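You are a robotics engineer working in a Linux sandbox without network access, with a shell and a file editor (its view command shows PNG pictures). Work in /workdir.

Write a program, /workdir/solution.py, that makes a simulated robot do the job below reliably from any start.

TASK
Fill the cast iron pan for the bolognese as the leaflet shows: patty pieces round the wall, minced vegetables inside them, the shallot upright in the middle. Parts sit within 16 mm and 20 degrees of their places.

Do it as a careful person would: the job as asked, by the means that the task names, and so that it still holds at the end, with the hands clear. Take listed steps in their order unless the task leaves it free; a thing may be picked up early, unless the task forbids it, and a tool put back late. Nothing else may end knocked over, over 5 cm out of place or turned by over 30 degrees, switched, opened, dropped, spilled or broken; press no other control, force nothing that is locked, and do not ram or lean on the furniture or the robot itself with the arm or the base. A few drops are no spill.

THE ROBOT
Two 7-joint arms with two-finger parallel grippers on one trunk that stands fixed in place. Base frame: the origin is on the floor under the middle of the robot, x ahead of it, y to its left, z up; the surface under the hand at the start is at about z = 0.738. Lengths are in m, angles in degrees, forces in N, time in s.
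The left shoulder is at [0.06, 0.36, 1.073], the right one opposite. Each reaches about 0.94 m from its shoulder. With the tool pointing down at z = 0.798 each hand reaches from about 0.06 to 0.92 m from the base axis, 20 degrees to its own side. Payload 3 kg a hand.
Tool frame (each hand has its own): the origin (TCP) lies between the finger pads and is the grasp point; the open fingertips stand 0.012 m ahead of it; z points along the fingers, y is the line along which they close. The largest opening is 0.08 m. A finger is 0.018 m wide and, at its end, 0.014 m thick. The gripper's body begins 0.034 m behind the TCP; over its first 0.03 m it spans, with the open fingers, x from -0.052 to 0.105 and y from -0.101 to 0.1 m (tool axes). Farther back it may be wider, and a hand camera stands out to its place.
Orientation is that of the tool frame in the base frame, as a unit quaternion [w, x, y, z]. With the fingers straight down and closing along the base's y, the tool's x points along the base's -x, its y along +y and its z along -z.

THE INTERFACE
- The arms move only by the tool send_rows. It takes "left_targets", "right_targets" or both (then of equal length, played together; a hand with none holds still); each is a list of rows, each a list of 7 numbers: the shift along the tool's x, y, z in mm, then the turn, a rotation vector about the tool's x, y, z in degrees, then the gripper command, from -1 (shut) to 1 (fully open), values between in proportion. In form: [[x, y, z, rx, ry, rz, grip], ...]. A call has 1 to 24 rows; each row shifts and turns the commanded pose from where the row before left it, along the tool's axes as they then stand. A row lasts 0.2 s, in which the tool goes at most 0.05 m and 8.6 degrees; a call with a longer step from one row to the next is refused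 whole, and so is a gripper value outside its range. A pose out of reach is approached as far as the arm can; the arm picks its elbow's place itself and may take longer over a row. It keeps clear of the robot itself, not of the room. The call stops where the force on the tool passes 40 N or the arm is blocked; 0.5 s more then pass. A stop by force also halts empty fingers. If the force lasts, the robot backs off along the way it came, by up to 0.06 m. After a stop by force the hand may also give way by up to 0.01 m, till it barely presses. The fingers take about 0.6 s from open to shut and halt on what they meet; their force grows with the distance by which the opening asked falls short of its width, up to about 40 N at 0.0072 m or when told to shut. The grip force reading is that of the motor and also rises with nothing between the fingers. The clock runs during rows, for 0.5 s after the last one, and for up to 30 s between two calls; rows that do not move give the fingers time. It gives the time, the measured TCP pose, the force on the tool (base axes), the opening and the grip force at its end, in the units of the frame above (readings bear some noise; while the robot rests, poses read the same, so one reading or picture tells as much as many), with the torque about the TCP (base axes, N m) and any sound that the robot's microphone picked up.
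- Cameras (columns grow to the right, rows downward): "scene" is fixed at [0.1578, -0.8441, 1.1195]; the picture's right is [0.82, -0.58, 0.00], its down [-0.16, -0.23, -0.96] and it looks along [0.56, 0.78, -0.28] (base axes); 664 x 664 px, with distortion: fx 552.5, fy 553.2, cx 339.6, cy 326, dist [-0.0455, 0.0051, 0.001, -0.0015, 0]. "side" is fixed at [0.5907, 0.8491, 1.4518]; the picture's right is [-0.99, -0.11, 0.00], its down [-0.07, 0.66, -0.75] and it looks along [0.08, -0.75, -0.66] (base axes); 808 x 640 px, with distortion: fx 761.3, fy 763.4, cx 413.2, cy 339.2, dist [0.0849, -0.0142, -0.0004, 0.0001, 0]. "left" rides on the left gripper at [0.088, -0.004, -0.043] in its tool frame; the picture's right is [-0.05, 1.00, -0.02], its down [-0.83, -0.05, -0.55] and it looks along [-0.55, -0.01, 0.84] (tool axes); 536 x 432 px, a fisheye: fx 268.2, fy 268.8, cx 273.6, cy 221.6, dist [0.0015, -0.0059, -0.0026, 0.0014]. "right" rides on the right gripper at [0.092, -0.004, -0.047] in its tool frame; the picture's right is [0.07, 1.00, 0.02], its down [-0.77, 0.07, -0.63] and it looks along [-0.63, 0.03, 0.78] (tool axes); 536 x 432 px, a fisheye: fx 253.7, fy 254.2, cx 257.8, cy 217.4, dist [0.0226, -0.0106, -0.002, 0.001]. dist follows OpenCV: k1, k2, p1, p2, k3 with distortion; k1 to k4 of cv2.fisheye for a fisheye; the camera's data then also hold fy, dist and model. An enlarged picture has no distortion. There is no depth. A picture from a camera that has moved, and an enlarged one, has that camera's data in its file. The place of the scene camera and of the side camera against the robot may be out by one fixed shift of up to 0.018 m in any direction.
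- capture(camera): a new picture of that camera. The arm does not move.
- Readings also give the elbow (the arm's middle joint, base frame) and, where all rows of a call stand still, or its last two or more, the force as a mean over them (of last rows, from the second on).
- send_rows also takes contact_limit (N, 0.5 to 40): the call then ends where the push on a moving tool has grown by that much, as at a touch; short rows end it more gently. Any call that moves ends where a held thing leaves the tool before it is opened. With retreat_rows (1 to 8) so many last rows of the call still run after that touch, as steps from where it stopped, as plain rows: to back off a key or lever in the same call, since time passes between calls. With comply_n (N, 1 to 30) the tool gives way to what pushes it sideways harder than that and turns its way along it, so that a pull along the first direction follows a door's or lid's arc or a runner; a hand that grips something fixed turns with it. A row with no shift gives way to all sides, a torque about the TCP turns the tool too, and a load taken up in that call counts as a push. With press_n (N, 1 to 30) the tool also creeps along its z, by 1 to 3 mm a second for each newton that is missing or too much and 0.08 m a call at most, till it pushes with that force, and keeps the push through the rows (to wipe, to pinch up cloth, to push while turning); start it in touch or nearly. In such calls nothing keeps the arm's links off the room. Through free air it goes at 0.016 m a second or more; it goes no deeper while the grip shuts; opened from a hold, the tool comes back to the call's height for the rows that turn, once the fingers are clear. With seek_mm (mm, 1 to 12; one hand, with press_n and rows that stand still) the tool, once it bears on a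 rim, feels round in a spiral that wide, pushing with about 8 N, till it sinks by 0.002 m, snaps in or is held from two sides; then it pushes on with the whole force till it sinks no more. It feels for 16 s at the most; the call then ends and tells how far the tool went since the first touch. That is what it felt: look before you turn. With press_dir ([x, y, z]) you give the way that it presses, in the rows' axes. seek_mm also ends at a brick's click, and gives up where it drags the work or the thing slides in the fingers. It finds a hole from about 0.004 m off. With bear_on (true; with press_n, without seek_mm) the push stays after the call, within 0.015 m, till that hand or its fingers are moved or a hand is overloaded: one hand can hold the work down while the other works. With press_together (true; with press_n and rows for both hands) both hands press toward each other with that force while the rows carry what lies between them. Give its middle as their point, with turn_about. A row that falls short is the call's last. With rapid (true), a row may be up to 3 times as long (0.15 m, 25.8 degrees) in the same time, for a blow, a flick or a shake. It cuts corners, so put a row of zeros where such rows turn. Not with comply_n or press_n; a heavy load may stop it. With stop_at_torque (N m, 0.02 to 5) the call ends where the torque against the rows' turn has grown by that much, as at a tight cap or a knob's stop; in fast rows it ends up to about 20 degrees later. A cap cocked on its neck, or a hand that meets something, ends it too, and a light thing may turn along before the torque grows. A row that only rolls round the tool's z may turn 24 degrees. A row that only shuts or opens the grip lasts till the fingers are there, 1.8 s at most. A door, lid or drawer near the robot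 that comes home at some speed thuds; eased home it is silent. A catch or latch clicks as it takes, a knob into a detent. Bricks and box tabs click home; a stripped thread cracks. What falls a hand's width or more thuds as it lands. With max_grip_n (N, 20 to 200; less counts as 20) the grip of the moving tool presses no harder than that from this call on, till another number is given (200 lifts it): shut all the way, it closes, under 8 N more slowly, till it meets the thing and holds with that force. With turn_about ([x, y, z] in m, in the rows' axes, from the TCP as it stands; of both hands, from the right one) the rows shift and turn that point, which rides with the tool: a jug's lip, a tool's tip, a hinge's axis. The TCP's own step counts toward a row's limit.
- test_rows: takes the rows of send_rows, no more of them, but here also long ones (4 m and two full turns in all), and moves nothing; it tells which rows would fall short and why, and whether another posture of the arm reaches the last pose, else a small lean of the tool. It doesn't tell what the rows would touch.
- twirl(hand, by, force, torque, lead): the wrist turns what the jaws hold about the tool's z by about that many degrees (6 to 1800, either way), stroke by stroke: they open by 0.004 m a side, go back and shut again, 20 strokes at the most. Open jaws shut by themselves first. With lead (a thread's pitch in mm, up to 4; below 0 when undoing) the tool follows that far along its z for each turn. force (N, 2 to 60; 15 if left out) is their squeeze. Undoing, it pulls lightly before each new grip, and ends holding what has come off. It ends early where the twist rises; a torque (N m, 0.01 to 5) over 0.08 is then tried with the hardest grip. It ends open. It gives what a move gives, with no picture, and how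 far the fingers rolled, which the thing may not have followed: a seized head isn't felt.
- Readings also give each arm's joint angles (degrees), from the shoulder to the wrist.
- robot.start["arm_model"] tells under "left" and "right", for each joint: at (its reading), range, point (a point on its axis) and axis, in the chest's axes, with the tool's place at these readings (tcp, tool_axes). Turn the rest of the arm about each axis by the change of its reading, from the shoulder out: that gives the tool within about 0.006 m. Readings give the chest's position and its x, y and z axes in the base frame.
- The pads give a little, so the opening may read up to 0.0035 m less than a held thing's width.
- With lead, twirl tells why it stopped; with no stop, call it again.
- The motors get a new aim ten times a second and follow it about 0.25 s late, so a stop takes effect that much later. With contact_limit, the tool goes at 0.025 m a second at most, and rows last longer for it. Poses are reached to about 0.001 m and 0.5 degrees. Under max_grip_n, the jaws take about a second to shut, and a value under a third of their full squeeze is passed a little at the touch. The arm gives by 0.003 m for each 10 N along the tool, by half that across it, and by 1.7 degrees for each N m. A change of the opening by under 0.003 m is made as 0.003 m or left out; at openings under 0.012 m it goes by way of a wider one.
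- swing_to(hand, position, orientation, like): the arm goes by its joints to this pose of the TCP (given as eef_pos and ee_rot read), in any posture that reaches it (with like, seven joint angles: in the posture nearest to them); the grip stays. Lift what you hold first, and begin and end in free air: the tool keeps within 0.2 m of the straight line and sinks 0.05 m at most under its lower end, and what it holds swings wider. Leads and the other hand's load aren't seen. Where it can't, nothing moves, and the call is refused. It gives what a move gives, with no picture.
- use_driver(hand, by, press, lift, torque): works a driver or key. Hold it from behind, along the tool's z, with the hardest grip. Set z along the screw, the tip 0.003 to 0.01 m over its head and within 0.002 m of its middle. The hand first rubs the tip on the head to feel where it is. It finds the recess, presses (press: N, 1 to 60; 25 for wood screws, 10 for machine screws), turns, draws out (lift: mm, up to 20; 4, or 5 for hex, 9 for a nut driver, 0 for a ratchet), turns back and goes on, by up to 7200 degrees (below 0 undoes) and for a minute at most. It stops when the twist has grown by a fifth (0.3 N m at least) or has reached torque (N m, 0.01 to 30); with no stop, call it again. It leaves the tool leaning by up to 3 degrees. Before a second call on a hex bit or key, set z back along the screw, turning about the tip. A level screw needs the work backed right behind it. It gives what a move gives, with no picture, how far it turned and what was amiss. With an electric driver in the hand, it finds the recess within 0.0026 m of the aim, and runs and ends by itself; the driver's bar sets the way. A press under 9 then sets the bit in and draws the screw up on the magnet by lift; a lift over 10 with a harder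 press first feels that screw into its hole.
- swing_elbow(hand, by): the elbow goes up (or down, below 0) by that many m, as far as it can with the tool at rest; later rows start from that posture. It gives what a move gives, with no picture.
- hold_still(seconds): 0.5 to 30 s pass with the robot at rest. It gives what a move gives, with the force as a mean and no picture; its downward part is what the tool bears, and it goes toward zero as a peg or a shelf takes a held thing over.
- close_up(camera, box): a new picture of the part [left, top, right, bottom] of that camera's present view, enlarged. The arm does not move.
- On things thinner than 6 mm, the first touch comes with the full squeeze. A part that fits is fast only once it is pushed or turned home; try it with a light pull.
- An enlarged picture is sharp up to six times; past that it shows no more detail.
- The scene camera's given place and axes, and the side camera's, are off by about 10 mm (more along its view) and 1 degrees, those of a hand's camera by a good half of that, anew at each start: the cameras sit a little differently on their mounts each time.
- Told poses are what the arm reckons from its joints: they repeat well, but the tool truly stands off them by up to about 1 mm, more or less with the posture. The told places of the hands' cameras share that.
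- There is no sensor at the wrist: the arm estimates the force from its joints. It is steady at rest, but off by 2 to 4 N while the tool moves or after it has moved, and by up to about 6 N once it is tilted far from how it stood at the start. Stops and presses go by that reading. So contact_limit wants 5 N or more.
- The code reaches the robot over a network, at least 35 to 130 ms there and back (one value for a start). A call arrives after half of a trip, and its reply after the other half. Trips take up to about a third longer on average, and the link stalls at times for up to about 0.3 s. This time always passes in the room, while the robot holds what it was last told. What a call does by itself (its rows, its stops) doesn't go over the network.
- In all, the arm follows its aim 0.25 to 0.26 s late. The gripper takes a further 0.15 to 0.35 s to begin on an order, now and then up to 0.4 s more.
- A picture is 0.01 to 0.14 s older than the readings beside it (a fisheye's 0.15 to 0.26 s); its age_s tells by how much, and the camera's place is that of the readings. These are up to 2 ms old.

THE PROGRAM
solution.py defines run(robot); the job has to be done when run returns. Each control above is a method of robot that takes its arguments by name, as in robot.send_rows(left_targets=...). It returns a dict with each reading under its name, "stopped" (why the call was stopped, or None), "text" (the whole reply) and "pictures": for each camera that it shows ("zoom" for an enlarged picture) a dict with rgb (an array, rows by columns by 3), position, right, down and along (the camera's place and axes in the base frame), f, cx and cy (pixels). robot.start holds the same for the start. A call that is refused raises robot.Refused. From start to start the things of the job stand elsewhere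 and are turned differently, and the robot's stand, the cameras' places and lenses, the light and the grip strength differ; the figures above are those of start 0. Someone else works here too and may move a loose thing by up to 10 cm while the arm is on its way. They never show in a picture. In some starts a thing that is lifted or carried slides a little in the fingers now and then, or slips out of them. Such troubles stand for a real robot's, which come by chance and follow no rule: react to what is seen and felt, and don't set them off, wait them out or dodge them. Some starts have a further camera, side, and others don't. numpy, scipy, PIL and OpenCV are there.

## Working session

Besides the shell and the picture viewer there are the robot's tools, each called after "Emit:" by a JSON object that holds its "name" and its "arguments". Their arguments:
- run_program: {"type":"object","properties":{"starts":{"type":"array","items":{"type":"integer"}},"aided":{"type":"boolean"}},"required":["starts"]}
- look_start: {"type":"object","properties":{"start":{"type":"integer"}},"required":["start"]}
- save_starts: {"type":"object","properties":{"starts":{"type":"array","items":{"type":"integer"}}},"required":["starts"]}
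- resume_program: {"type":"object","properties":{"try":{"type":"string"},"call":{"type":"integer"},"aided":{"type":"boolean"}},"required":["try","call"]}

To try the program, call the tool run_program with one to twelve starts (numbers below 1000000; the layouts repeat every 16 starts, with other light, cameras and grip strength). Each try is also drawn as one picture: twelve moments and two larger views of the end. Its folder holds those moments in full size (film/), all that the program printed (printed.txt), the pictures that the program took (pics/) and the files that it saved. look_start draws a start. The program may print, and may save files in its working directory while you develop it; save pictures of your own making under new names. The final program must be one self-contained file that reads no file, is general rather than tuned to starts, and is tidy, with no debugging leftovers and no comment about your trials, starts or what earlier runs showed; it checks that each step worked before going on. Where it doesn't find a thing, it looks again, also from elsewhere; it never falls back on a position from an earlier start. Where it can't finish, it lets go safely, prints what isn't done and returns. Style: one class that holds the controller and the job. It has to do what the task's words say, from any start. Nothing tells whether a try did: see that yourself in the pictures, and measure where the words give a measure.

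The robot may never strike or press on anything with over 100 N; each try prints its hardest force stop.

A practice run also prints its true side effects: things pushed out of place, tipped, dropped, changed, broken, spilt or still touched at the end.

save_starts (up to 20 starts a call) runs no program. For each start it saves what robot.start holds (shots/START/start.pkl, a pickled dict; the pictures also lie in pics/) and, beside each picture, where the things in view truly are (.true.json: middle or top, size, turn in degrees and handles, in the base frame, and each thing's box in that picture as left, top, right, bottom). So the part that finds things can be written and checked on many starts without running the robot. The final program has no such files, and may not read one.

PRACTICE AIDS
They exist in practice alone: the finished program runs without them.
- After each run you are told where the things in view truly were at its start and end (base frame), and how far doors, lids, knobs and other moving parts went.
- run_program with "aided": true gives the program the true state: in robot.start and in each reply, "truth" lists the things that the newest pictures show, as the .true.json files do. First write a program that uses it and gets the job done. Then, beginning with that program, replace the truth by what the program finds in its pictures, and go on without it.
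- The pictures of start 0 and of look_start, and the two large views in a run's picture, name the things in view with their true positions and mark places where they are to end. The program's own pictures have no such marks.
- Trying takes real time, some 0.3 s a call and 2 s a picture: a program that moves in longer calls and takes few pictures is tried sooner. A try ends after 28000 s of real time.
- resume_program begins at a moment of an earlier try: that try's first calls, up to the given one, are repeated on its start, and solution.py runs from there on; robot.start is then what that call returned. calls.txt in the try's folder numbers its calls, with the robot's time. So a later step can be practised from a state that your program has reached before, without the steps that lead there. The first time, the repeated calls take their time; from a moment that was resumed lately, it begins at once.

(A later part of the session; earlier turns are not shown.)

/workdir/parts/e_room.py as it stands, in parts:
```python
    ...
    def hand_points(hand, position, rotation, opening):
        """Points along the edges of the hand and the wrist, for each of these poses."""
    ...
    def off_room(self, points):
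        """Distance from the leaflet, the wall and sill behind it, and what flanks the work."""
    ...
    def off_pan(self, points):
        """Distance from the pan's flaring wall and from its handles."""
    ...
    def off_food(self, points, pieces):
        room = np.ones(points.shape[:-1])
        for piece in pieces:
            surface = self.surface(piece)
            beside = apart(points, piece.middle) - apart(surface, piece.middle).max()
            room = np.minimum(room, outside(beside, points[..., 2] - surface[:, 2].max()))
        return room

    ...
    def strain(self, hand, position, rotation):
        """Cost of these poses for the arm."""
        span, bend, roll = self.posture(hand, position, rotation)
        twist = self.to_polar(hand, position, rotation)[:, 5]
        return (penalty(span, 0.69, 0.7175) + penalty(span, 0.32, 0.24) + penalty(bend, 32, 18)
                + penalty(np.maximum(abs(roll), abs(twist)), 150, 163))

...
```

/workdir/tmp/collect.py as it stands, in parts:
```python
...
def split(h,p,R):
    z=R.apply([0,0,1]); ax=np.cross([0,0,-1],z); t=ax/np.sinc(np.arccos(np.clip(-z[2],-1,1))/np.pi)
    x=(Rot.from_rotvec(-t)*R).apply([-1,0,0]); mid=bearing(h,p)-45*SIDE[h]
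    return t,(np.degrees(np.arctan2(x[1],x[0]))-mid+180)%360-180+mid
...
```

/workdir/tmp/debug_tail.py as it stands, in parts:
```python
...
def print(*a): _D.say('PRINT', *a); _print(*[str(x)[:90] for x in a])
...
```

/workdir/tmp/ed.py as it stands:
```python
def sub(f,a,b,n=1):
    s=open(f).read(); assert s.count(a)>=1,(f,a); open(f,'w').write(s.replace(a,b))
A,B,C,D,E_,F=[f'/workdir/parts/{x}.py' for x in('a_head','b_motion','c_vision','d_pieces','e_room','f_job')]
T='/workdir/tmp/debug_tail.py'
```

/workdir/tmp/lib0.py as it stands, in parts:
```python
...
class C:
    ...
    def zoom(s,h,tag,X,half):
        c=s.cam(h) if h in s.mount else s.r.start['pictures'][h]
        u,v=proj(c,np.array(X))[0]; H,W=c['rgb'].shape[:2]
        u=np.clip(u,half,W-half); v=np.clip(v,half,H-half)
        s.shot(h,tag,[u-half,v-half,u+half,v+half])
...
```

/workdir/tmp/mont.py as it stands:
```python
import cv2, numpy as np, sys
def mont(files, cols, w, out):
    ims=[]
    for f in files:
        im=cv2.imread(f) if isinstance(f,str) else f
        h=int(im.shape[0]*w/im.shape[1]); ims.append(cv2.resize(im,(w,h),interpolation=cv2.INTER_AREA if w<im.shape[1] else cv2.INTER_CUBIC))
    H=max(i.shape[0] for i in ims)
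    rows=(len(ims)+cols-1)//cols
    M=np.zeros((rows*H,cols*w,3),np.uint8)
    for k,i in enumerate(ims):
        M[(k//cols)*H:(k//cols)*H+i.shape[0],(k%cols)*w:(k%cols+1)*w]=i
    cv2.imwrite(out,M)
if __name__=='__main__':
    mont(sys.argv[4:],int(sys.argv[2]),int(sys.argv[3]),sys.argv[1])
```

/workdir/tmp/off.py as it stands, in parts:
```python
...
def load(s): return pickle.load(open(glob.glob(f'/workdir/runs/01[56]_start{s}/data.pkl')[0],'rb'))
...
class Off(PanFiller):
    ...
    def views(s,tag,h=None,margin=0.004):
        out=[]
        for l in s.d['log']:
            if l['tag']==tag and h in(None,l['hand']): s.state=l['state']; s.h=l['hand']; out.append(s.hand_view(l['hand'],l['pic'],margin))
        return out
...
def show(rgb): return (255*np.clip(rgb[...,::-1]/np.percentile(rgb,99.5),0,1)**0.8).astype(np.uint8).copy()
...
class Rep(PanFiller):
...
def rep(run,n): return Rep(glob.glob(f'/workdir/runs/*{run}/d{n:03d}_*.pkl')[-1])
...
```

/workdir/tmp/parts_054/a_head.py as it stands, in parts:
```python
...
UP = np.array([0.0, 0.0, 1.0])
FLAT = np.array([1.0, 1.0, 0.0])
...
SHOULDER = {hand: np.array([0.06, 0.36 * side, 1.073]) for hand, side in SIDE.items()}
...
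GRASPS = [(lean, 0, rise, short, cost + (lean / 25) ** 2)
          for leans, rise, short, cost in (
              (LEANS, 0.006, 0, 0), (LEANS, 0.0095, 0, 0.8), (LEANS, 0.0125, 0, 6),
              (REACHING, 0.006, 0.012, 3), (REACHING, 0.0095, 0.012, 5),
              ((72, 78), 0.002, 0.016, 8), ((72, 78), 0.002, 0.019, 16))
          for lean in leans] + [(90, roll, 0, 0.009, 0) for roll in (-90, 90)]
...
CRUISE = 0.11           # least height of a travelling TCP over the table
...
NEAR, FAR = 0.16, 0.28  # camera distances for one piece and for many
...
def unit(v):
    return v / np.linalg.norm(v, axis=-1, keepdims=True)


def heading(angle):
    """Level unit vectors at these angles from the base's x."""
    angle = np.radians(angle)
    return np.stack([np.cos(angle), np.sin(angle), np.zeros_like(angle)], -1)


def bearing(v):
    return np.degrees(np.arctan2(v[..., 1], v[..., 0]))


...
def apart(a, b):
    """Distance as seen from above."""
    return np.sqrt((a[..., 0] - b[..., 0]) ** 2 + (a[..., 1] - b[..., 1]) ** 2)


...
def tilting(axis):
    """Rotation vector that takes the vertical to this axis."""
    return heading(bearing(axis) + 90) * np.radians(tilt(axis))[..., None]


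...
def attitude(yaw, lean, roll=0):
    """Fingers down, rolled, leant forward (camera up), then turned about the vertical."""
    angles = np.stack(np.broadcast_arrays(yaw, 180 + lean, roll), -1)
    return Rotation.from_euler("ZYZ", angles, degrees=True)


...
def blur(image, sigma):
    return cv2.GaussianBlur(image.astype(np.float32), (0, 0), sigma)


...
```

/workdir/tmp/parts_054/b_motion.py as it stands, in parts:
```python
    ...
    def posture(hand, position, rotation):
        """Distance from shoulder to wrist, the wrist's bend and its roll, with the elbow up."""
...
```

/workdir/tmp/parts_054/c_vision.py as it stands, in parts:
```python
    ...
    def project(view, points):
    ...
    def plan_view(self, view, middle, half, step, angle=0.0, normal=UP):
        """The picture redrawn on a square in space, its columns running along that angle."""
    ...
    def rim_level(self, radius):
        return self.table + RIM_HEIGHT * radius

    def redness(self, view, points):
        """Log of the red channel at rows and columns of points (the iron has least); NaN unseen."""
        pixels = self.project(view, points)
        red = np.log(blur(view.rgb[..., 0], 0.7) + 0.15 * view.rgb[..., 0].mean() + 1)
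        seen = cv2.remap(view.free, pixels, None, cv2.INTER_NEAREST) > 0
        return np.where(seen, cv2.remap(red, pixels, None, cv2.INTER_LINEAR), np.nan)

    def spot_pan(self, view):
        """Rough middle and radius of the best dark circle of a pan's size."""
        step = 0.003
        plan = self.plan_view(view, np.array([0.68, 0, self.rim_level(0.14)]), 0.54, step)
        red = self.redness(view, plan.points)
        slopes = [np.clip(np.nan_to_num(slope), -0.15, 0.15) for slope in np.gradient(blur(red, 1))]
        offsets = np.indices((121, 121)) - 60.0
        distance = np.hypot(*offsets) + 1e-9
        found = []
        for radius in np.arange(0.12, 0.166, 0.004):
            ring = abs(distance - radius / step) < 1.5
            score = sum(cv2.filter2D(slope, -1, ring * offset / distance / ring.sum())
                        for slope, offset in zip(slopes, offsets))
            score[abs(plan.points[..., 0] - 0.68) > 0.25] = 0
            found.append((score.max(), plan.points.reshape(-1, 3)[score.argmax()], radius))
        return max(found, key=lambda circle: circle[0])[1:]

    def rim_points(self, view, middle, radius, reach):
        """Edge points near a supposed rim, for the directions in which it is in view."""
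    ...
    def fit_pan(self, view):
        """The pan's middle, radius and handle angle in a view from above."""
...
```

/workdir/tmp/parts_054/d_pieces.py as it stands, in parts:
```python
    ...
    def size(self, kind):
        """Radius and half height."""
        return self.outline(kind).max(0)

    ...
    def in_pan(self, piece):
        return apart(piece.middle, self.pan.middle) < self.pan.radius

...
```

```bash
cd /workdir; cat tmp/off.py | head -60; python3 - <<'E'
import pickle,numpy as np,cv2,glob
R='runs/055_start14012/'
ims=[]
for f in ['d038_scan','d039_scan']:
    d=pickle.load(open(R+f+'.pkl','rb')); ims.append(cv2.resize(d['views'][0]['rgb'],(536,432)))
fs=sorted(glob.glob(R+'d1*_pan.pkl')); print(fs)
for f in fs[:4]:
    d=pickle.load(open(f,'rb')); ims.append(d['view']['rgb'])
cv2.imwrite('tmp/a.png',np.vstack([np.hstack(ims[:3]),np.hstack(ims[3:6])])[...,::-1])
E
```

```text
import pickle,sys,numpy as np,cv2,glob,time
sys.path.insert(0,'/workdir/tmp')
from mont import mont
np.set_printoptions(suppress=True,precision=2,linewidth=170)
exec(''.join(open(f).read() for f in sorted(glob.glob('/workdir/parts/*.py'))))
def load(s): return pickle.load(open(glob.glob(f'/workdir/runs/01[56]_start{s}/data.pkl')[0],'rb'))
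FIX=pickle.load(open('/workdir/tmp/fix.pkl','rb'))
class Off(PanFiller):
    def __init__(s,n):
        s.d=load(n); PanFiller.__init__(s,Record(start=s.d['start'])); s.T=s.d['truth']; t=s.T[0]; s.table=t['centre'][2]-t['size'][2]/2
        s.true_pan=Record(middle=np.array(t['centre'])*FLAT,radius=min(t['size'][:2])/2,angle=t['yaw']); s.pan=s.true_pan
        for h in SIDE: s.mount_error[h]=FIX[n,h]
    def views(s,tag,h=None,margin=0.004):
        out=[]
        for l in s.d['log']:
            if l['tag']==tag and h in(None,l['hand']): s.state=l['state']; s.h=l['hand']; out.append(s.hand_view(l['hand'],l['pic'],margin))
        return out
    if not hasattr(PanFiller,'pose'):
        def pose(s,h): q=s.state[h+'_ee_rot']; return np.array(s.state[h+'_eef_pos']),Rotation.from_quat([*q[1:],q[0]])
        def opening(s,h): return s.state[h+'_gripper_width']
        def hand_boxes(s,w): return np.array([[(0,w/2+0.007,0.003),(0.009,0.007,0.0095)],[(0,w/2+0.0105,-0.0115),(0.0105,0.0105,0.005)],[(0,w/2+0.013,-0.027),(0.0105,0.013,0.0105)]])
def show(rgb): return (255*np.clip(rgb[...,::-1]/np.percentile(rgb,99.5),0,1)**0.8).astype(np.uint8).copy()
CORN={160:(262,113,477,146),161:(335,164,567,163),162:(274,176,490,176),163:(305,130,515,112),164:(218,135,442,133),165:(238,161,447,132),166:(300,128,512,133),167:(268,170,475,178),168:(305,131,522,158),169:(240,130,468,122),170:(308,140,520,166),171:(250,150,474,122)}
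def leaf(o,n):
    if n>171: o.leaflet=Record(**pickle.load(open('/workdir/tmp/leaf.pkl','rb'))[n]); return
    c=np.array(CORN[n]).reshape(2,2); P=np.c_[1.15-c[:,1]*0.002+0.012,0.7-c[:,0]*0.002,[o.table]*2]
    a=unit(P[0]-P[1]); back=np.cross(a,UP); sl=0.5*back+0.866*UP
    o.leaflet=Record(foot=P.mean(0),axes=np.array([a,sl,0.5*UP-0.866*back]),half=apart(*P)/2)
def scan_of(o,tag,X,half=0.09,step=0.0006):
    vs=o.views(tag)
    if not vs: return None
    vs=vs[-2:] if len(vs)<5 else [vs[-4],vs[-1]]
    return o.stereo(vs,np.array([X[0],X[1],o.table+0.025]),half,step)
def whites(o):
    for h in SIDE:
        vs=o.views('cal',h); o.white[h]=o.white_of([o.plan_view(v,o.pan.middle+(0,0.34*SIDE[h],o.table+0.01),0.15,0.002) for v in vs[1:3]])
def draw(o,scan,ps):
    im=show(scan.plans[0].rgb)
    for p in ps:
        px=o.on_plan(scan.plans[0],o.surface(p)).astype(np.int32); cv2.polylines(im,[cv2.convexHull(px)],True,(255,0,0),1)
        cv2.putText(im,f'{p.kind[:2]}{p.doubt:.1f}/{tilt(p.axis):.0f}',tuple(px.min(0).tolist()),0,0.45,(0,0,0),1)
    return im
def rec(x):
    if isinstance(x,dict): return Record(**{k:(v.astype(np.float32) if k=='rgb' else v) for k,v in x.items()})
    return [rec(a) for a in x] if isinstance(x,list) else x
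class Rep(PanFiller):
    def __init__(s,f):
        d=s.d=pickle.load(open(f,'rb')); s.state=d['state']; s.table=d['table']; s.white=d['white']; s.setbacks=0; s.leeway=0.009; s.chance=np.random.default_rng(0); s.board=None; s.fresh=[]; s.glimpses=[]; s.missed_at=[]
        for k in('pan','leaflet','pieces','views','view','piece','table_end'): setattr(s,k,rec(d.get(k)))
        if not s.table_end and s.pan: s.table_end=Record(point=s.pan.middle+(0,-0.62,0),outward=heading(-90.))
        s.hand=d['hand']
    def scan(s): return s.stereo(s.views,s.d['middle'],s.d['half'],s.d['step'])
    def settle(s,p,o):
        p.raw=(round(1000*(p.middle[2]-s.table-s.size(p.kind)[1]),1),round(float(tilt(p.axis)))); PanFiller.settle(s,p,o)
def rep(run,n): return Rep(glob.glob(f'/workdir/runs/*{run}/d{n:03d}_*.pkl')[-1])
def brief(f): return ' '.join(f"{p.kind[:2]}({p.middle[0]:.3f},{p.middle[1]:.3f} z{p.raw[0]} t{p.raw[1]} D{p.doubt:.1f})" for p in f)
['runs/055_start14012/d100_pan.pkl', 'runs/055_start14012/d104_pan.pkl', 'runs/055_start14012/d108_pan.pkl', 'runs/055_start14012/d112_pan.pkl', 'runs/055_start14012/d116_pan.pkl', 'runs/055_start14012/d120_pan.pkl', 'runs/055_start14012/d124_pan.pkl', 'runs/055_start14012/d128_pan.pkl', 'runs/055_start14012/d132_pan.pkl']
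```

View /workdir/tmp/a.png

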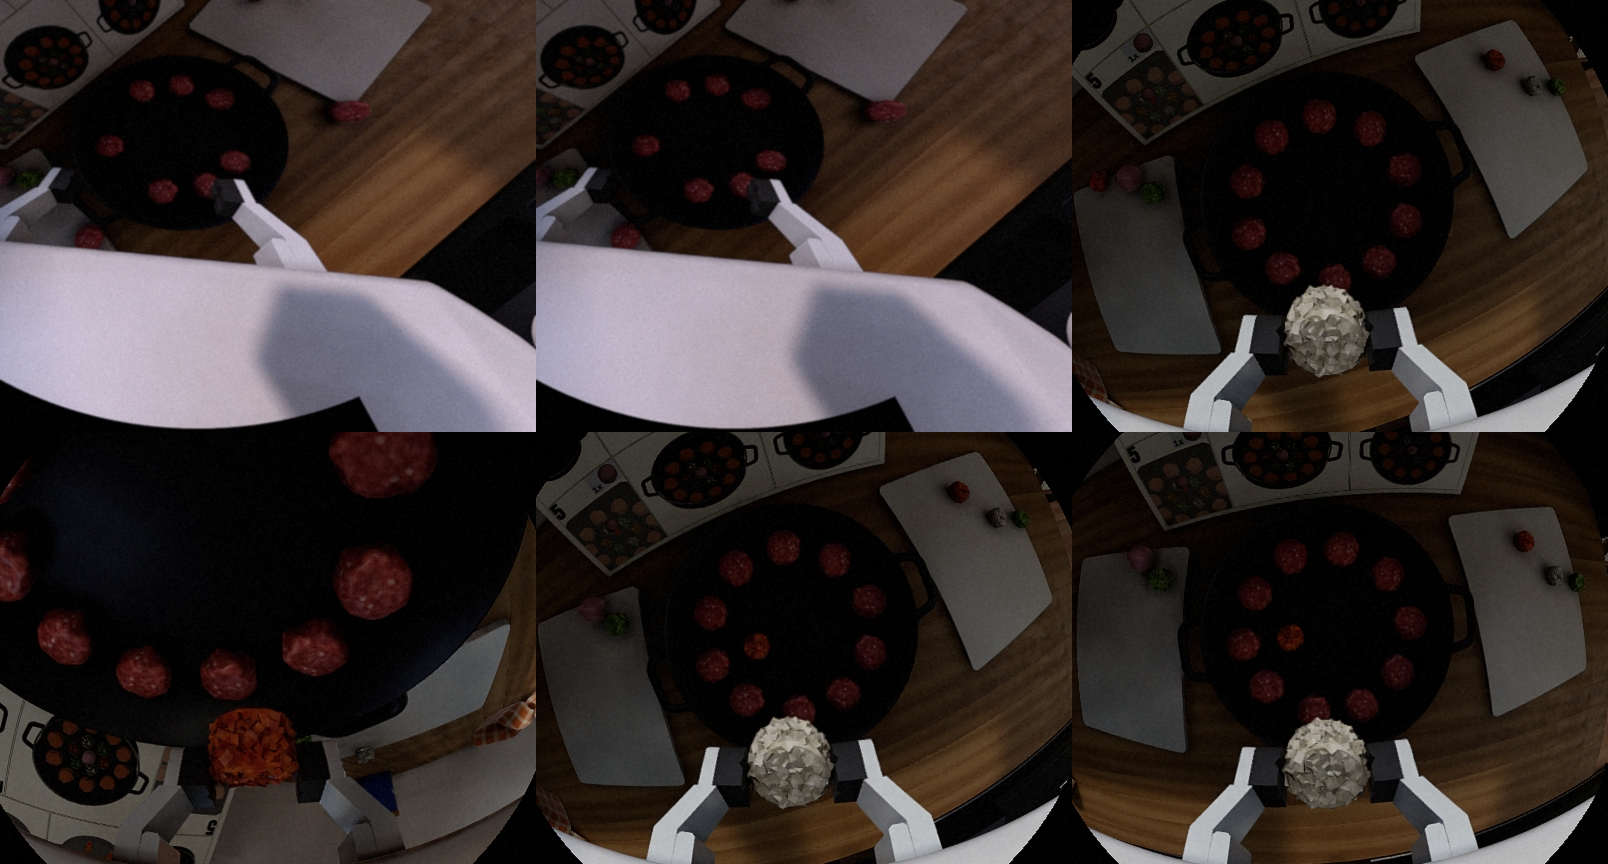

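```bash
cd /workdir; cat parts/d_pieces.py
```

```text
    # ---------------------------------------------------------------- food

    def outline(self, kind):
        return OUTLINES[kind] * self.pan.radius

    def size(self, kind):
        """Radius and half height."""
        return self.outline(kind).max(0)

    def surface(self, piece):
        """Points on rings round a piece."""
        radii, heights = self.outline(piece.kind)[1:-1].T[..., None, None]
        ring = Rotation.from_rotvec(tilting(piece.axis)).apply(heading(np.arange(0, 360, 20.0)))
        return (piece.middle + radii * ring + heights * piece.axis).reshape(-1, 3)

    def depth_outside(self, piece, points):
        """About how far these points lie outside a piece."""
        outline = self.outline(piece.kind)
        normals = unit(np.diff(outline, axis=0)) @ [[0, -1], [1, 0]]
        along = (points - piece.middle) @ piece.axis
        across = np.linalg.norm(points - piece.middle - along[:, None] * piece.axis, axis=1)
        return (np.c_[across, along] @ normals.T - dot(outline[1:], normals)).max(1)

    def overlaps(self, piece, others):
        return any(self.depth_outside(other, piece.middle[None])[0] < 0.006 for other in others)

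    def in_pan(self, piece):
        return apart(piece.middle, self.pan.middle) < self.pan.radius

    def over_floor(self, piece):
        """Height of a piece's lowest point over the pan, the table or a board."""
        levels = self.table + np.array([PAN_BOTTOM] if self.in_pan(piece) else [0, BOARD_TOP])
        return min(self.surface(piece)[:, 2].min() - levels, key=abs)

    def silhouette(self, plan, piece):
        mask = np.zeros(plan.seen.shape, np.uint8)
        pixels = np.round(self.on_plan(plan, self.surface(piece))).astype(np.int32)
        return cv2.fillConvexPoly(mask, cv2.convexHull(pixels), 1) > 0

    def in_view(self, scan, piece):
        """Whether both views show all of a piece; seen from aside, the pan glares too much."""
        if self.in_pan(piece) and not self.in_pan(scan):
            return False
        for plan in scan.plans:
            pixels = self.on_plan(plan, self.surface(piece)).astype(int)
            if (pixels.min() < 4 or pixels.max() >= len(plan.seen) - 4
                    or plan.seen[pixels[:, 1], pixels[:, 0]].mean() < 0.97
                    or self.sight_room(piece.middle, plan.eye) < 0.008):
                return False
        return True

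    def describe(self, plan, white):
        """Give each pixel its chromaticity and a bin of colour and roughness."""
        plan.rgb = plan.rgb / white
        plan.chroma = self.chroma(blur(plan.rgb, 1.2))
        grey = plan.rgb.mean(-1)
        roughness = blur(abs(blur(grey, 0.8) - blur(grey, 2)), 1.5) / grey.mean()
        bins = np.dstack([(plan.chroma + (0.6, 1.6)) / (0.06, 0.08),
                          2.5 * np.log(roughness + 1e-6) + 14]).astype(int)
        plan.bins = np.ravel_multi_index(np.moveaxis(bins, -1, 0), (32, 30, 12), mode="clip")

    def contour(self, plan, piece):
        """Edge pixels of what looks like the inside of a supposed piece, and how it stands out."""
        mm = 0.001 / plan.step
        mask = self.silhouette(plan, piece)
        left, top, width, height = cv2.boundingRect(mask.astype(np.uint8))
        corner = np.maximum(np.array([left, top]) - round(12 * mm), 0)
        window = np.s_[corner[1]:top + height + round(12 * mm),
                       corner[0]:left + width + round(12 * mm)]
        mask, bins = mask[window], plan.bins[window]
        core, around = grown(mask, -2 * mm), ~grown(mask, 3 * mm)

        def share(region):
            counts = np.bincount(bins[region], minlength=32 * 30 * 12) / (region.sum() + 1)
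            return gaussian_filter(counts.reshape(32, 30, 12), 0.8).ravel()[bins] + 1e-7

        odds = blur(1 / (1 + share(around) / share(core)), mm)
        alike = (odds > 0.5) & grown(mask, 6 * mm) | grown(mask, -8 * mm)
        alike = grown(grown(alike, -6 * mm), 6 * mm).astype(np.uint8)
        edges, _ = cv2.findContours(alike, cv2.RETR_EXTERNAL, cv2.CHAIN_APPROX_SIMPLE)
        if not (edges and core.any() and around.any()):
            return None, 0.0
        contrast = odds[core].mean() - odds[around & grown(mask, 8 * mm)].mean()
        return max(edges, key=cv2.contourArea)[:, 0] + corner, contrast

    def excess_mm(self, plan, piece, contour):
        """How far a piece reaches beyond a contour, all round.

        Contours come out too wide against the dark iron, and for the onion, which stands out
        by its roughness alone.
        """
        spokes = heading(np.arange(0, 360, 15.0))[:, :2].T
        reach = (self.on_plan(plan, self.surface(piece)) @ spokes).max(0)
        excess = 1000 * plan.step * (reach - (contour @ spokes).max(0))
        halo = (1, 3) if self.in_pan(piece) else (0, 2 * (piece.kind == "onion"))
        return excess + np.clip(-excess.mean(), *halo)

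    @staticmethod
    def colour_misfit(kind, chroma):
        hue, saturation = bearing(chroma), np.linalg.norm(chroma, axis=-1)
        hues, saturations = COLOURS[kind]
        return (abs(hue - np.clip(hue, *hues)) / 10
                + 4 * abs(np.log((np.clip(saturation, *saturations) + 0.1) / (saturation + 0.1))))

    def fit_piece(self, scan, piece):
        """Fit a supposed piece to the stereo points and to its contour in both views.

        The shallot is too smooth to give true points; it keeps its tilt and rests on a floor.
        """
        bulb = piece.kind == "shallot"

        def shifted(x):
            axis = (yawing(3 * x[3]).apply(piece.axis) if bulb else
                    Rotation.from_rotvec(tilting(piece.axis)).apply(unit(np.append(x[3:], 20))))
            return piece.but(middle=piece.middle + x[:3] / 1000, axis=axis, doubt=np.inf)

        def misfits_mm(x):
            guess = shifted(x)
            afloat = 2000 * self.over_floor(guess) if bulb else 0
            return ([self.excess_mm(plan, guess, edge) for plan, edge in zip(scan.plans, contours)]
                    + [1000 * self.depth_outside(guess, points), np.append(0.1 * x, afloat)])

        for tolerance in (3.0, 1.5, 1.0):
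            contours, contrasts = zip(*(self.contour(plan, piece) for plan in scan.plans))
            if min(contrasts) < 0.2:
                return shifted(np.zeros(5))
            core = grown(self.silhouette(scan.plans[0], piece), -0.002 / scan.step)
            stride = core.sum() // 150 + 1
            points = scan.points[core & scan.sure & (not bulb)][::stride]
            piece = shifted(least_squares(lambda x: np.concatenate(misfits_mm(x)), np.zeros(5),
                                          loss="cauchy", f_scale=tolerance, x_scale=5.0,
                                          max_nfev=8).x)
        *edges, depths, _ = (np.minimum(abs(part), 4) for part in misfits_mm(np.zeros(5)))
        piece.doubt = (np.mean(edges) + 0.5 * depths.sum() / (len(depths) + 1)
                       + 4 * max(0, 0.8 - np.mean(contrasts))
                       + self.colour_misfit(piece.kind, np.median(scan.plans[0].chroma[core], 0))
                       + 200 * max(0, self.table - 0.006 - self.surface(piece)[:, 2].min())
                       + np.clip(250 * abs(self.over_floor(piece)) - 1, 0, 1.2))
        if bulb:
            piece.doubt += 0.8
        else:
            piece.doubt += 6 * max(0, 0.45 - np.sum(depths < 2.5) * stride / core.sum())
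            piece.axis *= np.copysign(1, piece.axis[2])
        piece.doubt += 0.3 * (tilt(piece.axis) > 40)
        return piece

    def identify(self, scan, patch):
        """The piece that best explains what shows in this patch of the first view, if any."""
        plan = scan.plans[0]
        points = scan.points[patch & scan.raised]
        kinds = [kind for kind in COLOURS
                 if np.percentile(self.colour_misfit(kind, plan.chroma[patch]), 30) < 1]
        best = Record(doubt=np.inf)
        for axis in (UP, *unit(heading(np.arange(30, 360, 60.0)) + LYING_SLOPE * UP)):
            for kind in kinds:
                radius, half = self.size(kind)
                if kind == "shallot":
                    middle = plan.points[patch].mean(0)
                elif len(points) > 10 and axis[1] >= 0:
                    middle = np.median(points, 0) - (half if axis is UP else radius) * UP
                else:
                    continue
                piece = self.fit_piece(scan, Record(kind=kind, middle=middle, axis=axis))
                best = min(best, piece, key=lambda fit: fit.doubt)
            if not 1.7 < best.doubt < 5.5:
                break
        return best if best.doubt < 3.2 else None

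    def settle(self, piece, others):
        """Stand a piece flat, if it nearly does or if nothing could hold it up at a slant."""
        gap = self.over_floor(piece.but(axis=UP))
        surface = self.surface(piece)
        room = np.minimum(self.off_food(surface, others), self.off_pan(surface)).min()
        unpropped = self.in_pan(piece) and room > 0.003 and gap < 0.0035
        lumpy = piece.kind == "patty" and abs(gap) < 0.0022
        if tilt(piece.axis) < (40 if lumpy or unpropped else 11 * (abs(gap) < 0.0055)):
            piece.middle, piece.axis = piece.middle - gap * UP, UP

    def find_pieces(self, scan, white):
        """All the food that a scan shows: the known pieces anew, then whatever else stands out."""
        for plan in scan.plans:
            self.describe(plan, white)
        plan = scan.plans[0]
        height = scan.points[..., 2] - self.table
        scan.raised = scan.sure & (height > 0.016) & (height < 0.07) & ~self.fixed(scan.points)
        red, blue = np.moveaxis(plan.chroma, -1, 0)
        purple = (red > 0.25) & (blue > 0) & plan.seen & ~self.fixed(plan.points)
        light = blur(plan.rgb.max(-1), 2)
        iron = (((light < 0.26 * np.percentile(light, 97)) | (not self.in_pan(scan)))
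                & (apart(plan.points, self.pan.middle) < self.pan.radius))
        promise = blur((scan.raised | purple) & ~iron, 0.007 / scan.step)
        hidden = [piece for piece in self.pieces if not self.in_view(scan, piece)]
        fits = [self.fit_piece(scan, piece) for piece in self.pieces if piece not in hidden]
        fits = [piece for piece in fits if piece.doubt < 3.2 and tilt(piece.axis) < 40]
        known = [piece for piece in fits if piece.kind != "shallot"
                 and (self.in_pan(piece) or piece.doubt < 1.6)]
        for piece in [piece for piece in known if piece.doubt < 2.3] + hidden:
            promise[grown(self.silhouette(plan, piece), 0.005 / scan.step)] = 0
        while promise.max() > 0.35:
            distance = apart(plan.points, plan.points.reshape(-1, 3)[promise.argmax()])
            promise[distance < 0.016] = 0
            piece = self.identify(scan, distance < 0.011)
            if piece and self.in_view(scan, piece):
                fits.append(piece)
                promise[grown(self.silhouette(plan, piece), 0.005 / scan.step)] = 0
            elif piece and not self.in_pan(piece) and not self.overlaps(piece, self.glimpses):
                self.glimpses.append(piece)
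        pieces = []
        for piece in sorted(fits, key=lambda fit: fit.doubt - 0.5 * (fit in known)):
            if not self.overlaps(piece, pieces + (hidden if piece.doubt > 2 else [])):
                pieces.append(piece)
        for piece in pieces:
            self.settle(piece, [other for other in pieces + hidden if other is not piece])
        return pieces

    def find_board(self, plan):
        """Lines round as much of a white board as a plan view shows; None if there is none."""
        warmth, light = plan.chroma @ (1, -1), plan.rgb.mean(-1)
        white = ((warmth < 0.35) & plan.seen & ~self.fixed(plan.points)
                 & (apart(plan.points, self.pan.middle) > self.pan.radius + 0.02))
        for piece in self.pieces:
            white &= ~grown(self.silhouette(plan, piece), 4)
        if white.any():
            white &= warmth < np.average(warmth[white], weights=light[white] ** 4 + 1) + 0.13
        white = grown(grown(white, -0.008 / plan.step), 0.008 / plan.step)
        if not white.any():
            return None
        labels = cv2.connectedComponents(white.astype(np.uint8))[1]
        rays = plan.points[labels == np.bincount(labels[white], light[white]).argmax()] - plan.eye
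        top = plan.eye + rays * (self.table + BOARD_TOP - plan.eye[2]) / rays[:, 2:]
        return ConvexHull(top[:, :2]).equations
```

```bash
cd /workdir/tmp; cat > t70.py <<'E'
from off import *
for run,n in (('055_start14012',38),('055_start14012',39),('055_start14012',85),('055_start14012',14),('055_start14012',1),('055_start14012',65),('055_start14001',65),('055_start14000',1)):
    o=rep(run,n); v=o.views[0]
    print(run,n,o.hand,v.rgb.shape,v.focal,v.middle,o.project(v,o.d['middle']), 'angles', np.degrees(np.arctan((np.array([[0,0],v.rgb.shape[1::-1]])-v.middle)/v.focal)).ravel())
for n in (100,108,112):
    o=rep('055_start14012',n); v=o.view
    m,r=o.spot_pan(v); print(n,1000*(m-o.pan.middle)[:2],r,o.pan.radius, v.focal, v.middle, v.fisheye)
    for reach in (0.02,0.01,0.008):
        edge=o.rim_points(v,m,r,reach)
        fit = least_squares(lambda x: 1000 * (apart(edge[:, :2], x[:2]) - x[2]),[*m[:2], r], loss="cauchy", f_scale=100 * reach)
        m,r=fit.x*FLAT,fit.x[2]; print('  ',len(edge),1000*(m-o.pan.middle)[:2],round(r,4),np.mean(abs(fit.fun)<1.5).round(2))
E
python3 t70.py; grep close_up ../runs/055_start14012/calls.txt | sed -n '1,6p;60,70p'
```

```text
055_start14012 38 right (536, 536, 3) [184.5 184.5] [140.3 140.3] [172.46 170.25] angles [-37.25 -37.25  65.    65.  ]
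055_start14012 39 right (536, 536, 3) [184.5 184.5] [140.3 140.3] [172.67 169.81] angles [-37.25 -37.25  65.    65.  ]
055_start14012 85 right (536, 536, 3) [243.9 243.9] [171.  272.9] [215.41 270.81] angles [-35.03 -48.21  56.25  47.17]
055_start14012 14 right (536, 536, 3) [245. 245.] [172.4 275.4] [216.91 272.83] angles [-35.13 -48.34  56.03  46.77]
055_start14012 1 right (432, 536, 3) [266.7 267.2] [274.1 217.1] [279.84 268.21] angles [-45.78 -39.09  44.48  38.81]
055_start14012 65 right (536, 536, 3) [336.9 336.9] [148.1 270.4] [221.97 269.95] angles [-23.73 -38.75  49.02  38.25]
055_start14001 65 right (536, 536, 3) [257.8 257.8] [214.7 316.2] [237.79 296.37] angles [-39.79 -50.81  51.26  40.45]
055_start14000 1 right (432, 536, 3) [266.1 266.6] [258.4 213.7] [240.79 266.01] angles [-44.16 -38.71  46.21  39.31]
100 [-1.9  17.16] 0.16000000000000003 0.14830138128206474 [264.5 265.1] [259.2 217.8] [ 0.03 -0.01 -0.    0.  ]
   142 [-0.06 16.02] 0.1572 0.26
   144 [-1.58 16.38] 0.1583 0.32
   144 [-2.64 15.99] 0.1582 0.28
108 [-1.9  17.16] 0.16000000000000003 0.14830138128206474 [264.5 265.1] [259.2 217.8] [ 0.03 -0.01 -0.    0.  ]
   142 [-0.52 16.13] 0.1574 0.25
   144 [-1.74 14.55] 0.157 0.31
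   144 [-2.8  13.73] 0.1564 0.32
112 [-1.9  -0.84] 0.14800000000000002 0.14830138128206474 [264.5 265.1] [259.2 217.8] [ 0.03 -0.01 -0.    0.  ]
   144 [-0.17  0.12] 0.1463 0.51
   144 [0.29 0.64] 0.1469 0.6
   145 [0.38 0.64] 0.1467 0.64
55 92.9 s close_up
58 95.8 s close_up
61 105.7 s close_up
64 108.6 s close_up
67 116.0 s close_up
70 118.9 s close_up
426 680.9 s close_up
429 683.9 s close_up
432 688.7 s close_up
435 691.6 s close_up
438 697.7 s close_up
441 700.6 s close_up
445 709.3 s close_up
448 712.3 s close_up
451 718.5 s close_up
454 721.4 s close_up
457 728.3 s close_up
```

```bash
cd /workdir/tmp; cat > t71.py <<'E'
from off import *
o=rep('055_start14001',77)
p=[q for q in o.pieces if q.kind=='celery' and q.middle[0]>0.9][0]
print(p.middle, o.leaflet.foot,o.leaflet.axes,o.leaflet.half, 'rel', (p.middle-o.leaflet.foot)@o.leaflet.axes[0], (p.middle-o.leaflet.foot)@unit(o.leaflet.axes[1]*FLAT))
print([(q.kind,q.middle.round(3).tolist()) for q in o.pieces if not o.in_pan(q)])
hand='left'
grid=np.array([(yaw,lean+m,*rest) for m in(0,3) for yaw in range(0,360,5) for lean,*rest in GRASPS])
yaw, lean, roll, rise, short, _ = grid.T
inward = heading(bearing(SHOULDER[hand] - p.middle))
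for axis in (UP,unit(UP+0.2*inward)):
    upright, frame = attitude(yaw, lean, roll), Rotation.from_rotvec(tilting(axis))
    rot=frame*upright; pos=p.middle+frame.apply(rise[:,None]*UP-short[:,None]*upright.apply(UP)*FLAT)
    span,bend,rl=o.posture(hand,pos,rot)
    ok=np.isfinite(np.maximum(o.strain(hand,pos,rot),o.strain(hand,pos*FLAT+(o.table+CRUISE)*UP,rot)))
    print('min span',span.min(),'ok',ok.sum(), 'min lean',lean[ok].min() if ok.any() else None)
    u=np.flatnonzero(ok)
    pts=o.hand_points(hand,pos[u],rot[u],np.full(len(u),0.0375))
    others=[q for q in o.pieces if q is not p and apart(q.middle,p.middle)<0.14]
    C=np.array([(pts[...,2]-o.table).min(1),o.off_pan(pts).min(1),o.off_room(pts).min(1),o.off_room(pts+CRUISE*UP).min(1),o.off_food(pts,others).min(1)]).T
    lim=np.array([.001,.002,.004,.004,-.001])
    print((C>lim).sum(0))
    for i in np.argsort(-(C-lim).min(1))[:8]: print(grid[u[i]],span[u[i]].round(4),bend[u[i]].round(),(1000*C[i]).round(1))
cv2.imwrite('a.png',show(o.views[0].rgb))
E
python3 t71.py
```

```text
[0.93 0.09 0.76] [ 0.83 -0.2   0.75] [[-0.    1.    0.  ]
 [ 0.5   0.    0.86]
 [-0.86 -0.    0.5 ]] 0.2260868347932555 rel 0.2969914779875875 0.10403972979953724
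[('celery', [0.933, 0.095, 0.757]), ('shallot', [0.712, 0.321, 0.782])]
min span 0.72555356914538 ok 0 min lean None
[0 0 0 0 0]
min span 0.7237503135609161 ok 0 min lean None
[0 0 0 0 0]
```

View /workdir/tmp/a.png

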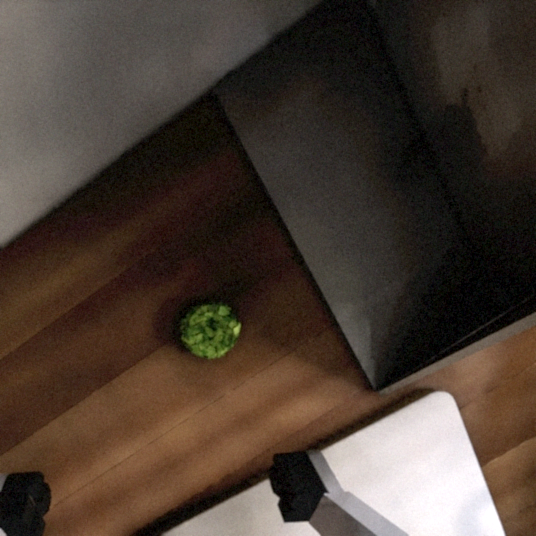

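```bash
cd /workdir/tmp; cat > t72.py <<'E'
from off import *
import re
def spot(self,view,radii):
        step = 0.003
        plan = self.plan_view(view, np.array([0.68, 0, self.rim_level(0.14)]), 0.54, step)
        red = self.redness(view, plan.points)
        slopes = [np.clip(np.nan_to_num(slope), -0.15, 0.15) for slope in np.gradient(blur(red, 1))]
        offsets = np.indices((121, 121)) - 60.0
        distance = np.hypot(*offsets) + 1e-9
        found = []
        for radius in radii:
            ring = abs(distance - radius / step) < 1.5
            score = sum(cv2.filter2D(slope, -1, ring * offset / distance / ring.sum())
                        for slope, offset in zip(slopes, offsets))
            score[abs(plan.points[..., 0] - 0.68) > 0.25] = 0
            found.append((score.max(), plan.points.reshape(-1, 3)[score.argmax()], radius))
        return max(found, key=lambda circle: circle[0])
n=0
for f in sorted(glob.glob('../runs/0[2-5]*/d*_pan.pkl')):
    try: o=Rep(f)
    except Exception as e: continue
    n+=1
    v=o.view
    if v is None or v.fisheye is None or o.pan is None: continue
    if abs(np.linalg.norm(v.eye-o.pan.middle-o.rim_level(o.pan.radius)*UP)-FAR)>0.015: continue
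    sc,m,r=spot(o,v,[o.pan.radius]); s=f'{f[8:]} known {1000*apart(m,o.pan.middle):.1f} score {sc:.3f}'
    for reach in (0.02,0.01,0.008):
        edge=o.rim_points(v,m,r,reach)
        fit = least_squares(lambda x: 1000 * (apart(edge[:, :2], x[:2]) - x[2]),[*m[:2], r], loss="cauchy", f_scale=100 * reach)
        m,r=fit.x*FLAT,fit.x[2]
    s+=f' fit {1000*apart(m,o.pan.middle):.1f} {np.mean(abs(fit.fun)<1.5):.2f}'
    try: s+=f' now {1000*apart(o.fit_pan(v).middle,o.pan.middle):.1f}'
    except Setback as e: s+=f' now {e}'
    print(s)
print(n)
E
python3 t72.py
```

```text
041_start7025/d012_pan.pkl known 4.6 score 0.106 fit 1.6 0.64 now 1.5
041_start7025/d016_pan.pkl known 4.6 score 0.103 fit 1.4 0.61 now 1.4
041_start7025/d020_pan.pkl known 1.6 score 0.115 fit 0.8 0.73 now 0.7
041_start7025/d024_pan.pkl known 4.6 score 0.096 fit 1.4 0.57 now 3.4
041_start7025/d028_pan.pkl known 1.6 score 0.125 fit 1.3 0.82 now 1.3
041_start7025/d032_pan.pkl known 1.6 score 0.107 fit 1.6 0.65 now 1.6
041_start7025/d036_pan.pkl known 4.3 score 0.100 fit 1.3 0.62 now 1.3
041_start7025/d040_pan.pkl known 1.6 score 0.116 fit 1.6 0.78 now 1.6
041_start7025/d044_pan.pkl known 2.3 score 0.114 fit 1.1 0.64 now 1.2
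041_start7025/d048_pan.pkl known 1.6 score 0.126 fit 1.4 0.77 now 1.4
041_start7025/d052_pan.pkl known 1.6 score 0.108 fit 2.7 0.69 now 1.4
041_start7025/d056_pan.pkl known 1.6 score 0.129 fit 1.3 0.78 now 1.3
041_start7025/d060_pan.pkl known 1.6 score 0.112 fit 1.0 0.80 now 1.0
041_start7025/d064_pan.pkl known 4.6 score 0.108 fit 1.9 0.63 now 3.9
041_start7025/d068_pan.pkl known 1.6 score 0.107 fit 1.4 0.64 now 1.4
041_start7025/d072_pan.pkl known 1.6 score 0.107 fit 1.2 0.64 now 1.2
041_start7025/d076_pan.pkl known 1.6 score 0.131 fit 1.5 0.82 now 1.4
041_start7025/d080_pan.pkl known 1.6 score 0.105 fit 1.5 0.60 now 1.5
041_start7026/d011_pan.pkl known 1.0 score 0.128 fit 2.3 0.79 now 2.2
041_start7026/d015_pan.pkl known 1.0 score 0.132 fit 1.3 0.75 now 1.4
041_start7026/d019_pan.pkl known 1.0 score 0.129 fit 0.9 0.78 now 0.9
041_start7026/d023_pan.pkl known 1.0 score 0.139 fit 1.5 0.71 now 1.5
041_start7026/d027_pan.pkl known 1.0 score 0.128 fit 1.2 0.68 now 1.3
041_start7026/d031_pan.pkl known 1.0 score 0.126 fit 2.5 0.73 now 2.4
041_start7026/d035_pan.pkl known 1.0 score 0.134 fit 1.1 0.72 now 1.1
041_start7026/d039_pan.pkl known 1.0 score 0.129 fit 3.5 0.66 now 3.5
041_start7026/d043_pan.pkl known 1.0 score 0.130 fit 1.8 0.73 now 1.9
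041_start7026/d047_pan.pkl known 1.0 score 0.136 fit 1.3 0.73 now 1.3
041_start7026/d051_pan.pkl known 1.0 score 0.135 fit 1.5 0.75 now 1.5
041_start7026/d055_pan.pkl known 1.0 score 0.131 fit 0.9 0.75 now 0.9
041_start7026/d059_pan.pkl known 3.2 score 0.121 fit 1.4 0.73 now 1.4
041_start7026/d063_pan.pkl known 1.0 score 0.133 fit 1.2 0.77 now 1.2
041_start7026/d067_pan.pkl known 1.0 score 0.131 fit 2.2 0.77 now 2.2
041_start7026/d071_pan.pkl known 1.0 score 0.127 fit 2.4 0.83 now 2.5
041_start7026/d075_pan.pkl known 1.0 score 0.123 fit 2.3 0.83 now 2.4
041_start7027/d053_pan.pkl known 0.5 score 0.127 fit 2.5 0.82 now 2.5
041_start7027/d057_pan.pkl known 2.5 score 0.122 fit 0.8 0.86 now 0.7
041_start7027/d061_pan.pkl known 0.5 score 0.128 fit 1.3 0.89 now 1.2
041_start7027/d065_pan.pkl known 0.5 score 0.132 fit 1.0 0.68 now 0.9
041_start7027/d069_pan.pkl known 0.5 score 0.128 fit 2.0 0.74 now 2.0
041_start7027/d073_pan.pkl known 2.5 score 0.120 fit 0.8 0.87 now 0.8
041_start7027/d077_pan.pkl known 0.5 score 0.120 fit 1.0 0.89 now 1.0
041_start7027/d081_pan.pkl known 0.5 score 0.131 fit 1.1 0.85 now 1.1
041_start7027/d085_pan.pkl known 0.5 score 0.127 fit 2.4 0.82 now 2.5
041_start7027/d089_pan.pkl known 0.5 score 0.131 fit 0.6 0.67 now 0.5
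041_start7027/d093_pan.pkl known 0.5 score 0.132 fit 1.2 0.74 now 1.1
041_start7027/d097_pan.pkl known 0.5 score 0.130 fit 1.4 0.81 now 1.4
041_start7027/d101_pan.pkl known 0.5 score 0.128 fit 1.3 0.77 now 1.4
041_start7027/d105_pan.pkl known 0.5 score 0.124 fit 0.9 0.89 now 0.9
041_start7027/d109_pan.pkl known 0.5 score 0.130 fit 0.5 0.80 now 0.5
041_start7027/d113_pan.pkl known 0.5 score 0.127 fit 0.9 0.91 now 1.0
041_start7027/d117_pan.pkl known 0.5 score 0.131 fit 0.8 0.71 now 0.8
041_start7027/d121_pan.pkl known 0.5 score 0.125 fit 0.7 0.84 now 0.7
041_start7028/d011_pan.pkl known 4.1 score 0.144 fit 2.5 0.73 now 2.5
041_start7028/d015_pan.pkl known 2.5 score 0.132 fit 3.0 0.76 now 3.0
041_start7028/d019_pan.pkl known 2.5 score 0.133 fit 3.2 0.65 now 3.2
041_start7028/d023_pan.pkl known 2.5 score 0.130 fit 1.1 0.76 now 1.0
041_start7028/d027_pan.pkl known 2.5 score 0.133 fit 2.0 0.83 now 2.0
041_start7028/d031_pan.pkl known 2.5 score 0.132 fit 1.5 0.69 now 1.5
041_start7028/d035_pan.pkl known 2.5 score 0.136 fit 3.0 0.75 now 3.0
041_start7028/d039_pan.pkl known 2.5 score 0.128 fit 1.5 0.81 now 1.5
041_start7028/d043_pan.pkl known 2.5 score 0.126 fit 1.6 0.89 now 1.6
041_start7028/d047_pan.pkl known 2.5 score 0.129 fit 1.4 0.81 now 1.5
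041_start7028/d051_pan.pkl known 2.5 score 0.129 fit 1.6 0.90 now 1.6
041_start7028/d055_pan.pkl known 2.5 score 0.130 fit 1.7 0.90 now 1.7
041_start7028/d059_pan.pkl known 2.5 score 0.130 fit 1.5 0.82 now 1.5
041_start7028/d063_pan.pkl known 2.5 score 0.132 fit 3.2 0.74 now 4.0
041_start7028/d067_pan.pkl known 6.4 score 0.143 fit 3.2 0.82 now 3.2
041_start7028/d071_pan.pkl known 2.5 score 0.133 fit 2.1 0.87 now 2.0
041_start7028/d075_pan.pkl known 2.5 score 0.130 fit 2.6 0.83 now 2.5
042_start8010/d055_pan.pkl known 4.8 score 0.122 fit 3.7 0.69 now 3.8
042_start8011/d027_pan.pkl known 3.9 score 0.121 fit 3.6 0.63 now 3.7
042_start8014/d035_pan.pkl known 1.4 score 0.114 fit 0.8 0.81 now 0.8
055_start14001/d070_pan.pkl known 1.9 score 0.119 fit 2.7 0.83 now 2.7
055_start14006/d075_pan.pkl known 1.6 score 0.130 fit 2.8 0.90 now 2.8
055_start14012/d100_pan.pkl known 2.4 score 0.087 fit 0.8 0.63 now the pan's rim is not found
055_start14012/d108_pan.pkl known 2.4 score 0.086 fit 0.8 0.65 now the pan's rim is not found
055_start14012/d112_pan.pkl known 2.1 score 0.085 fit 0.8 0.63 now 0.7
055_start14016/d076_pan.pkl known 3.7 score 0.115 fit 3.1 0.77 now 3.2
1081
```

```bash
cd /workdir/tmp; python3 - <<'E'
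from ed import *
sub(C,'''        """Rough middle and radius of the best dark circle of a pan's size."""''','''        """Rough middle and radius of the best dark circle of the pan's size, or a likely one."""''')
sub(C,'''        for radius in np.arange(0.12, 0.166, 0.004):''','''        for radius in [self.pan.radius] if self.pan else np.arange(0.12, 0.166, 0.004):''')
E
cat > t73.py <<'E'
import glob,json,numpy as np,re,os
for d in sorted(glob.glob('../runs/05[45]_*')+glob.glob('../runs/04[2367]_*')):
    F=np.array([json.load(open(f))['f'] for f in glob.glob(d+'/pics/*zoom.json')])
    t=open(d+'/calls.txt').read().strip().split('\n')[-1]
    print(d[8:],len(F),np.percentile(F,[0,10,25]).round(),t[:20])
E
python3 t73.py
```

```text
042_start8001 101 [188. 243. 263.] 717 1176.8 s send_ro
042_start8002 103 [189. 190. 248.] 744 1179.1 s send_ro
042_start8003 109 [164. 165. 247.] 755 1214.7 s send_ro
042_start8005 105 [243. 245. 261.] 809 1224.7 s send_ro
042_start8007 103 [179. 181. 182.] 726 1161.6 s send_ro
042_start8008 110 [182. 186. 245.] 789 1163.0 s send_ro
042_start8010 101 [187. 253. 258.] 722 1145.0 s send_ro
042_start8011 101 [187. 243. 248.] 727 1150.6 s send_ro
042_start8012 103 [178. 231. 260.] 726 1158.3 s send_ro
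042_start8013 103 [125. 125. 178.] 732 1147.2 s send_ro
042_start8014 101 [237. 239. 262.] 711 1092.1 s send_ro
042_start8019 106 [179. 256. 258.] 753 1197.0 s send_ro
043_start9008 108 [180. 231. 251.] 730 1145.1 s send_ro
043_start9009 111 [164. 174. 180.] 795 1222.1 s send_ro
043_start9010 99 [184. 232. 258.] 739 1091.7 s send_ro
043_start9012 102 [182. 188. 250.] 722 1074.2 s send_ro
043_start9013 101 [159. 213. 254.] 718 1076.0 s send_ro
043_start9014 109 [169. 234. 254.] 804 1234.2 s send_ro
043_start9015 101 [175. 176. 258.] 744 1119.1 s send_ro
043_start9017 102 [189. 242. 261.] 773 1199.3 s send_ro
043_start9019 101 [178. 178. 261.] 720 1096.6 s send_ro
043_start9020 105 [180. 181. 256.] 755 1139.7 s send_ro
043_start9021 99 [174. 176. 269.] 698 1086.2 s send_ro
043_start9023 99 [175. 181. 260.] 696 1043.4 s send_ro
046_start12000 101 [249. 250. 257.] 704 1119.3 s send_ro
046_start12001 103 [170. 172. 253.] 693 1188.4 s send_ro
046_start12002 99 [190. 246. 259.] 696 1111.8 s send_ro
046_start12003 107 [242. 244. 253.] 762 1280.5 s send_ro
046_start12004 99 [180. 182. 262.] 681 1109.7 s send_ro
046_start12005 101 [259. 260. 280.] 705 1137.7 s send_ro
046_start12006 108 [186. 245. 255.] 741 1225.2 s send_ro
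046_start12007 153 [178. 242. 258.] 857 1270.4 s send_ro
046_start12008 101 [245. 247. 253.] 712 1138.5 s send_ro
046_start12009 99 [180. 185. 276.] 759 1174.3 s send_ro
046_start12010 99 [185. 186. 251.] 687 1087.5 s send_ro
046_start12011 104 [248. 251. 269.] 756 1210.5 s send_ro
047_start12012 106 [185. 242. 255.] 790 1255.1 s send_ro
047_start12013 108 [180. 181. 262.] 758 1199.9 s send_ro
047_start12014 105 [175. 176. 239.] 724 1130.8 s send_ro
047_start12015 106 [185. 185. 245.] 773 1150.7 s send_ro
054_start12012 113 [186. 242. 253.] 888 1393.2 s send_ro
054_start13008 131 [181. 238. 255.] 1057 1619.5 s send_r
054_start13011 112 [176. 177. 263.] 950 1465.7 s send_ro
054_start13012 101 [243. 244. 249.] 771 1188.2 s send_ro
054_start13015 105 [244. 245. 266.] 837 1287.2 s send_ro
054_start13017 105 [183. 230. 258.] 891 1338.7 s send_ro
055_start14000 105 [186. 251. 259.] 797 1272.2 s send_ro
055_start14001 125 [160. 172. 230.] 882 1446.5 s send_ro
055_start14003 113 [184. 228. 252.] 866 1388.3 s send_ro
055_start14006 115 [181. 181. 211.] 864 1368.1 s send_ro
055_start14007 103 [173. 177. 248.] 805 1245.4 s send_ro
055_start14012 209 [184. 245. 259.] 1271 1870.8 s send_r
055_start14015 101 [177. 178. 273.] 882 1339.4 s send_ro
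055_start14016 103 [176. 177. 185.] 791 1319.7 s send_ro
055_start14019 113 [183. 184. 257.] 864 1381.2 s send_ro
055_start14032 106 [261. 262. 266.] 879 1402.9 s send_ro
```

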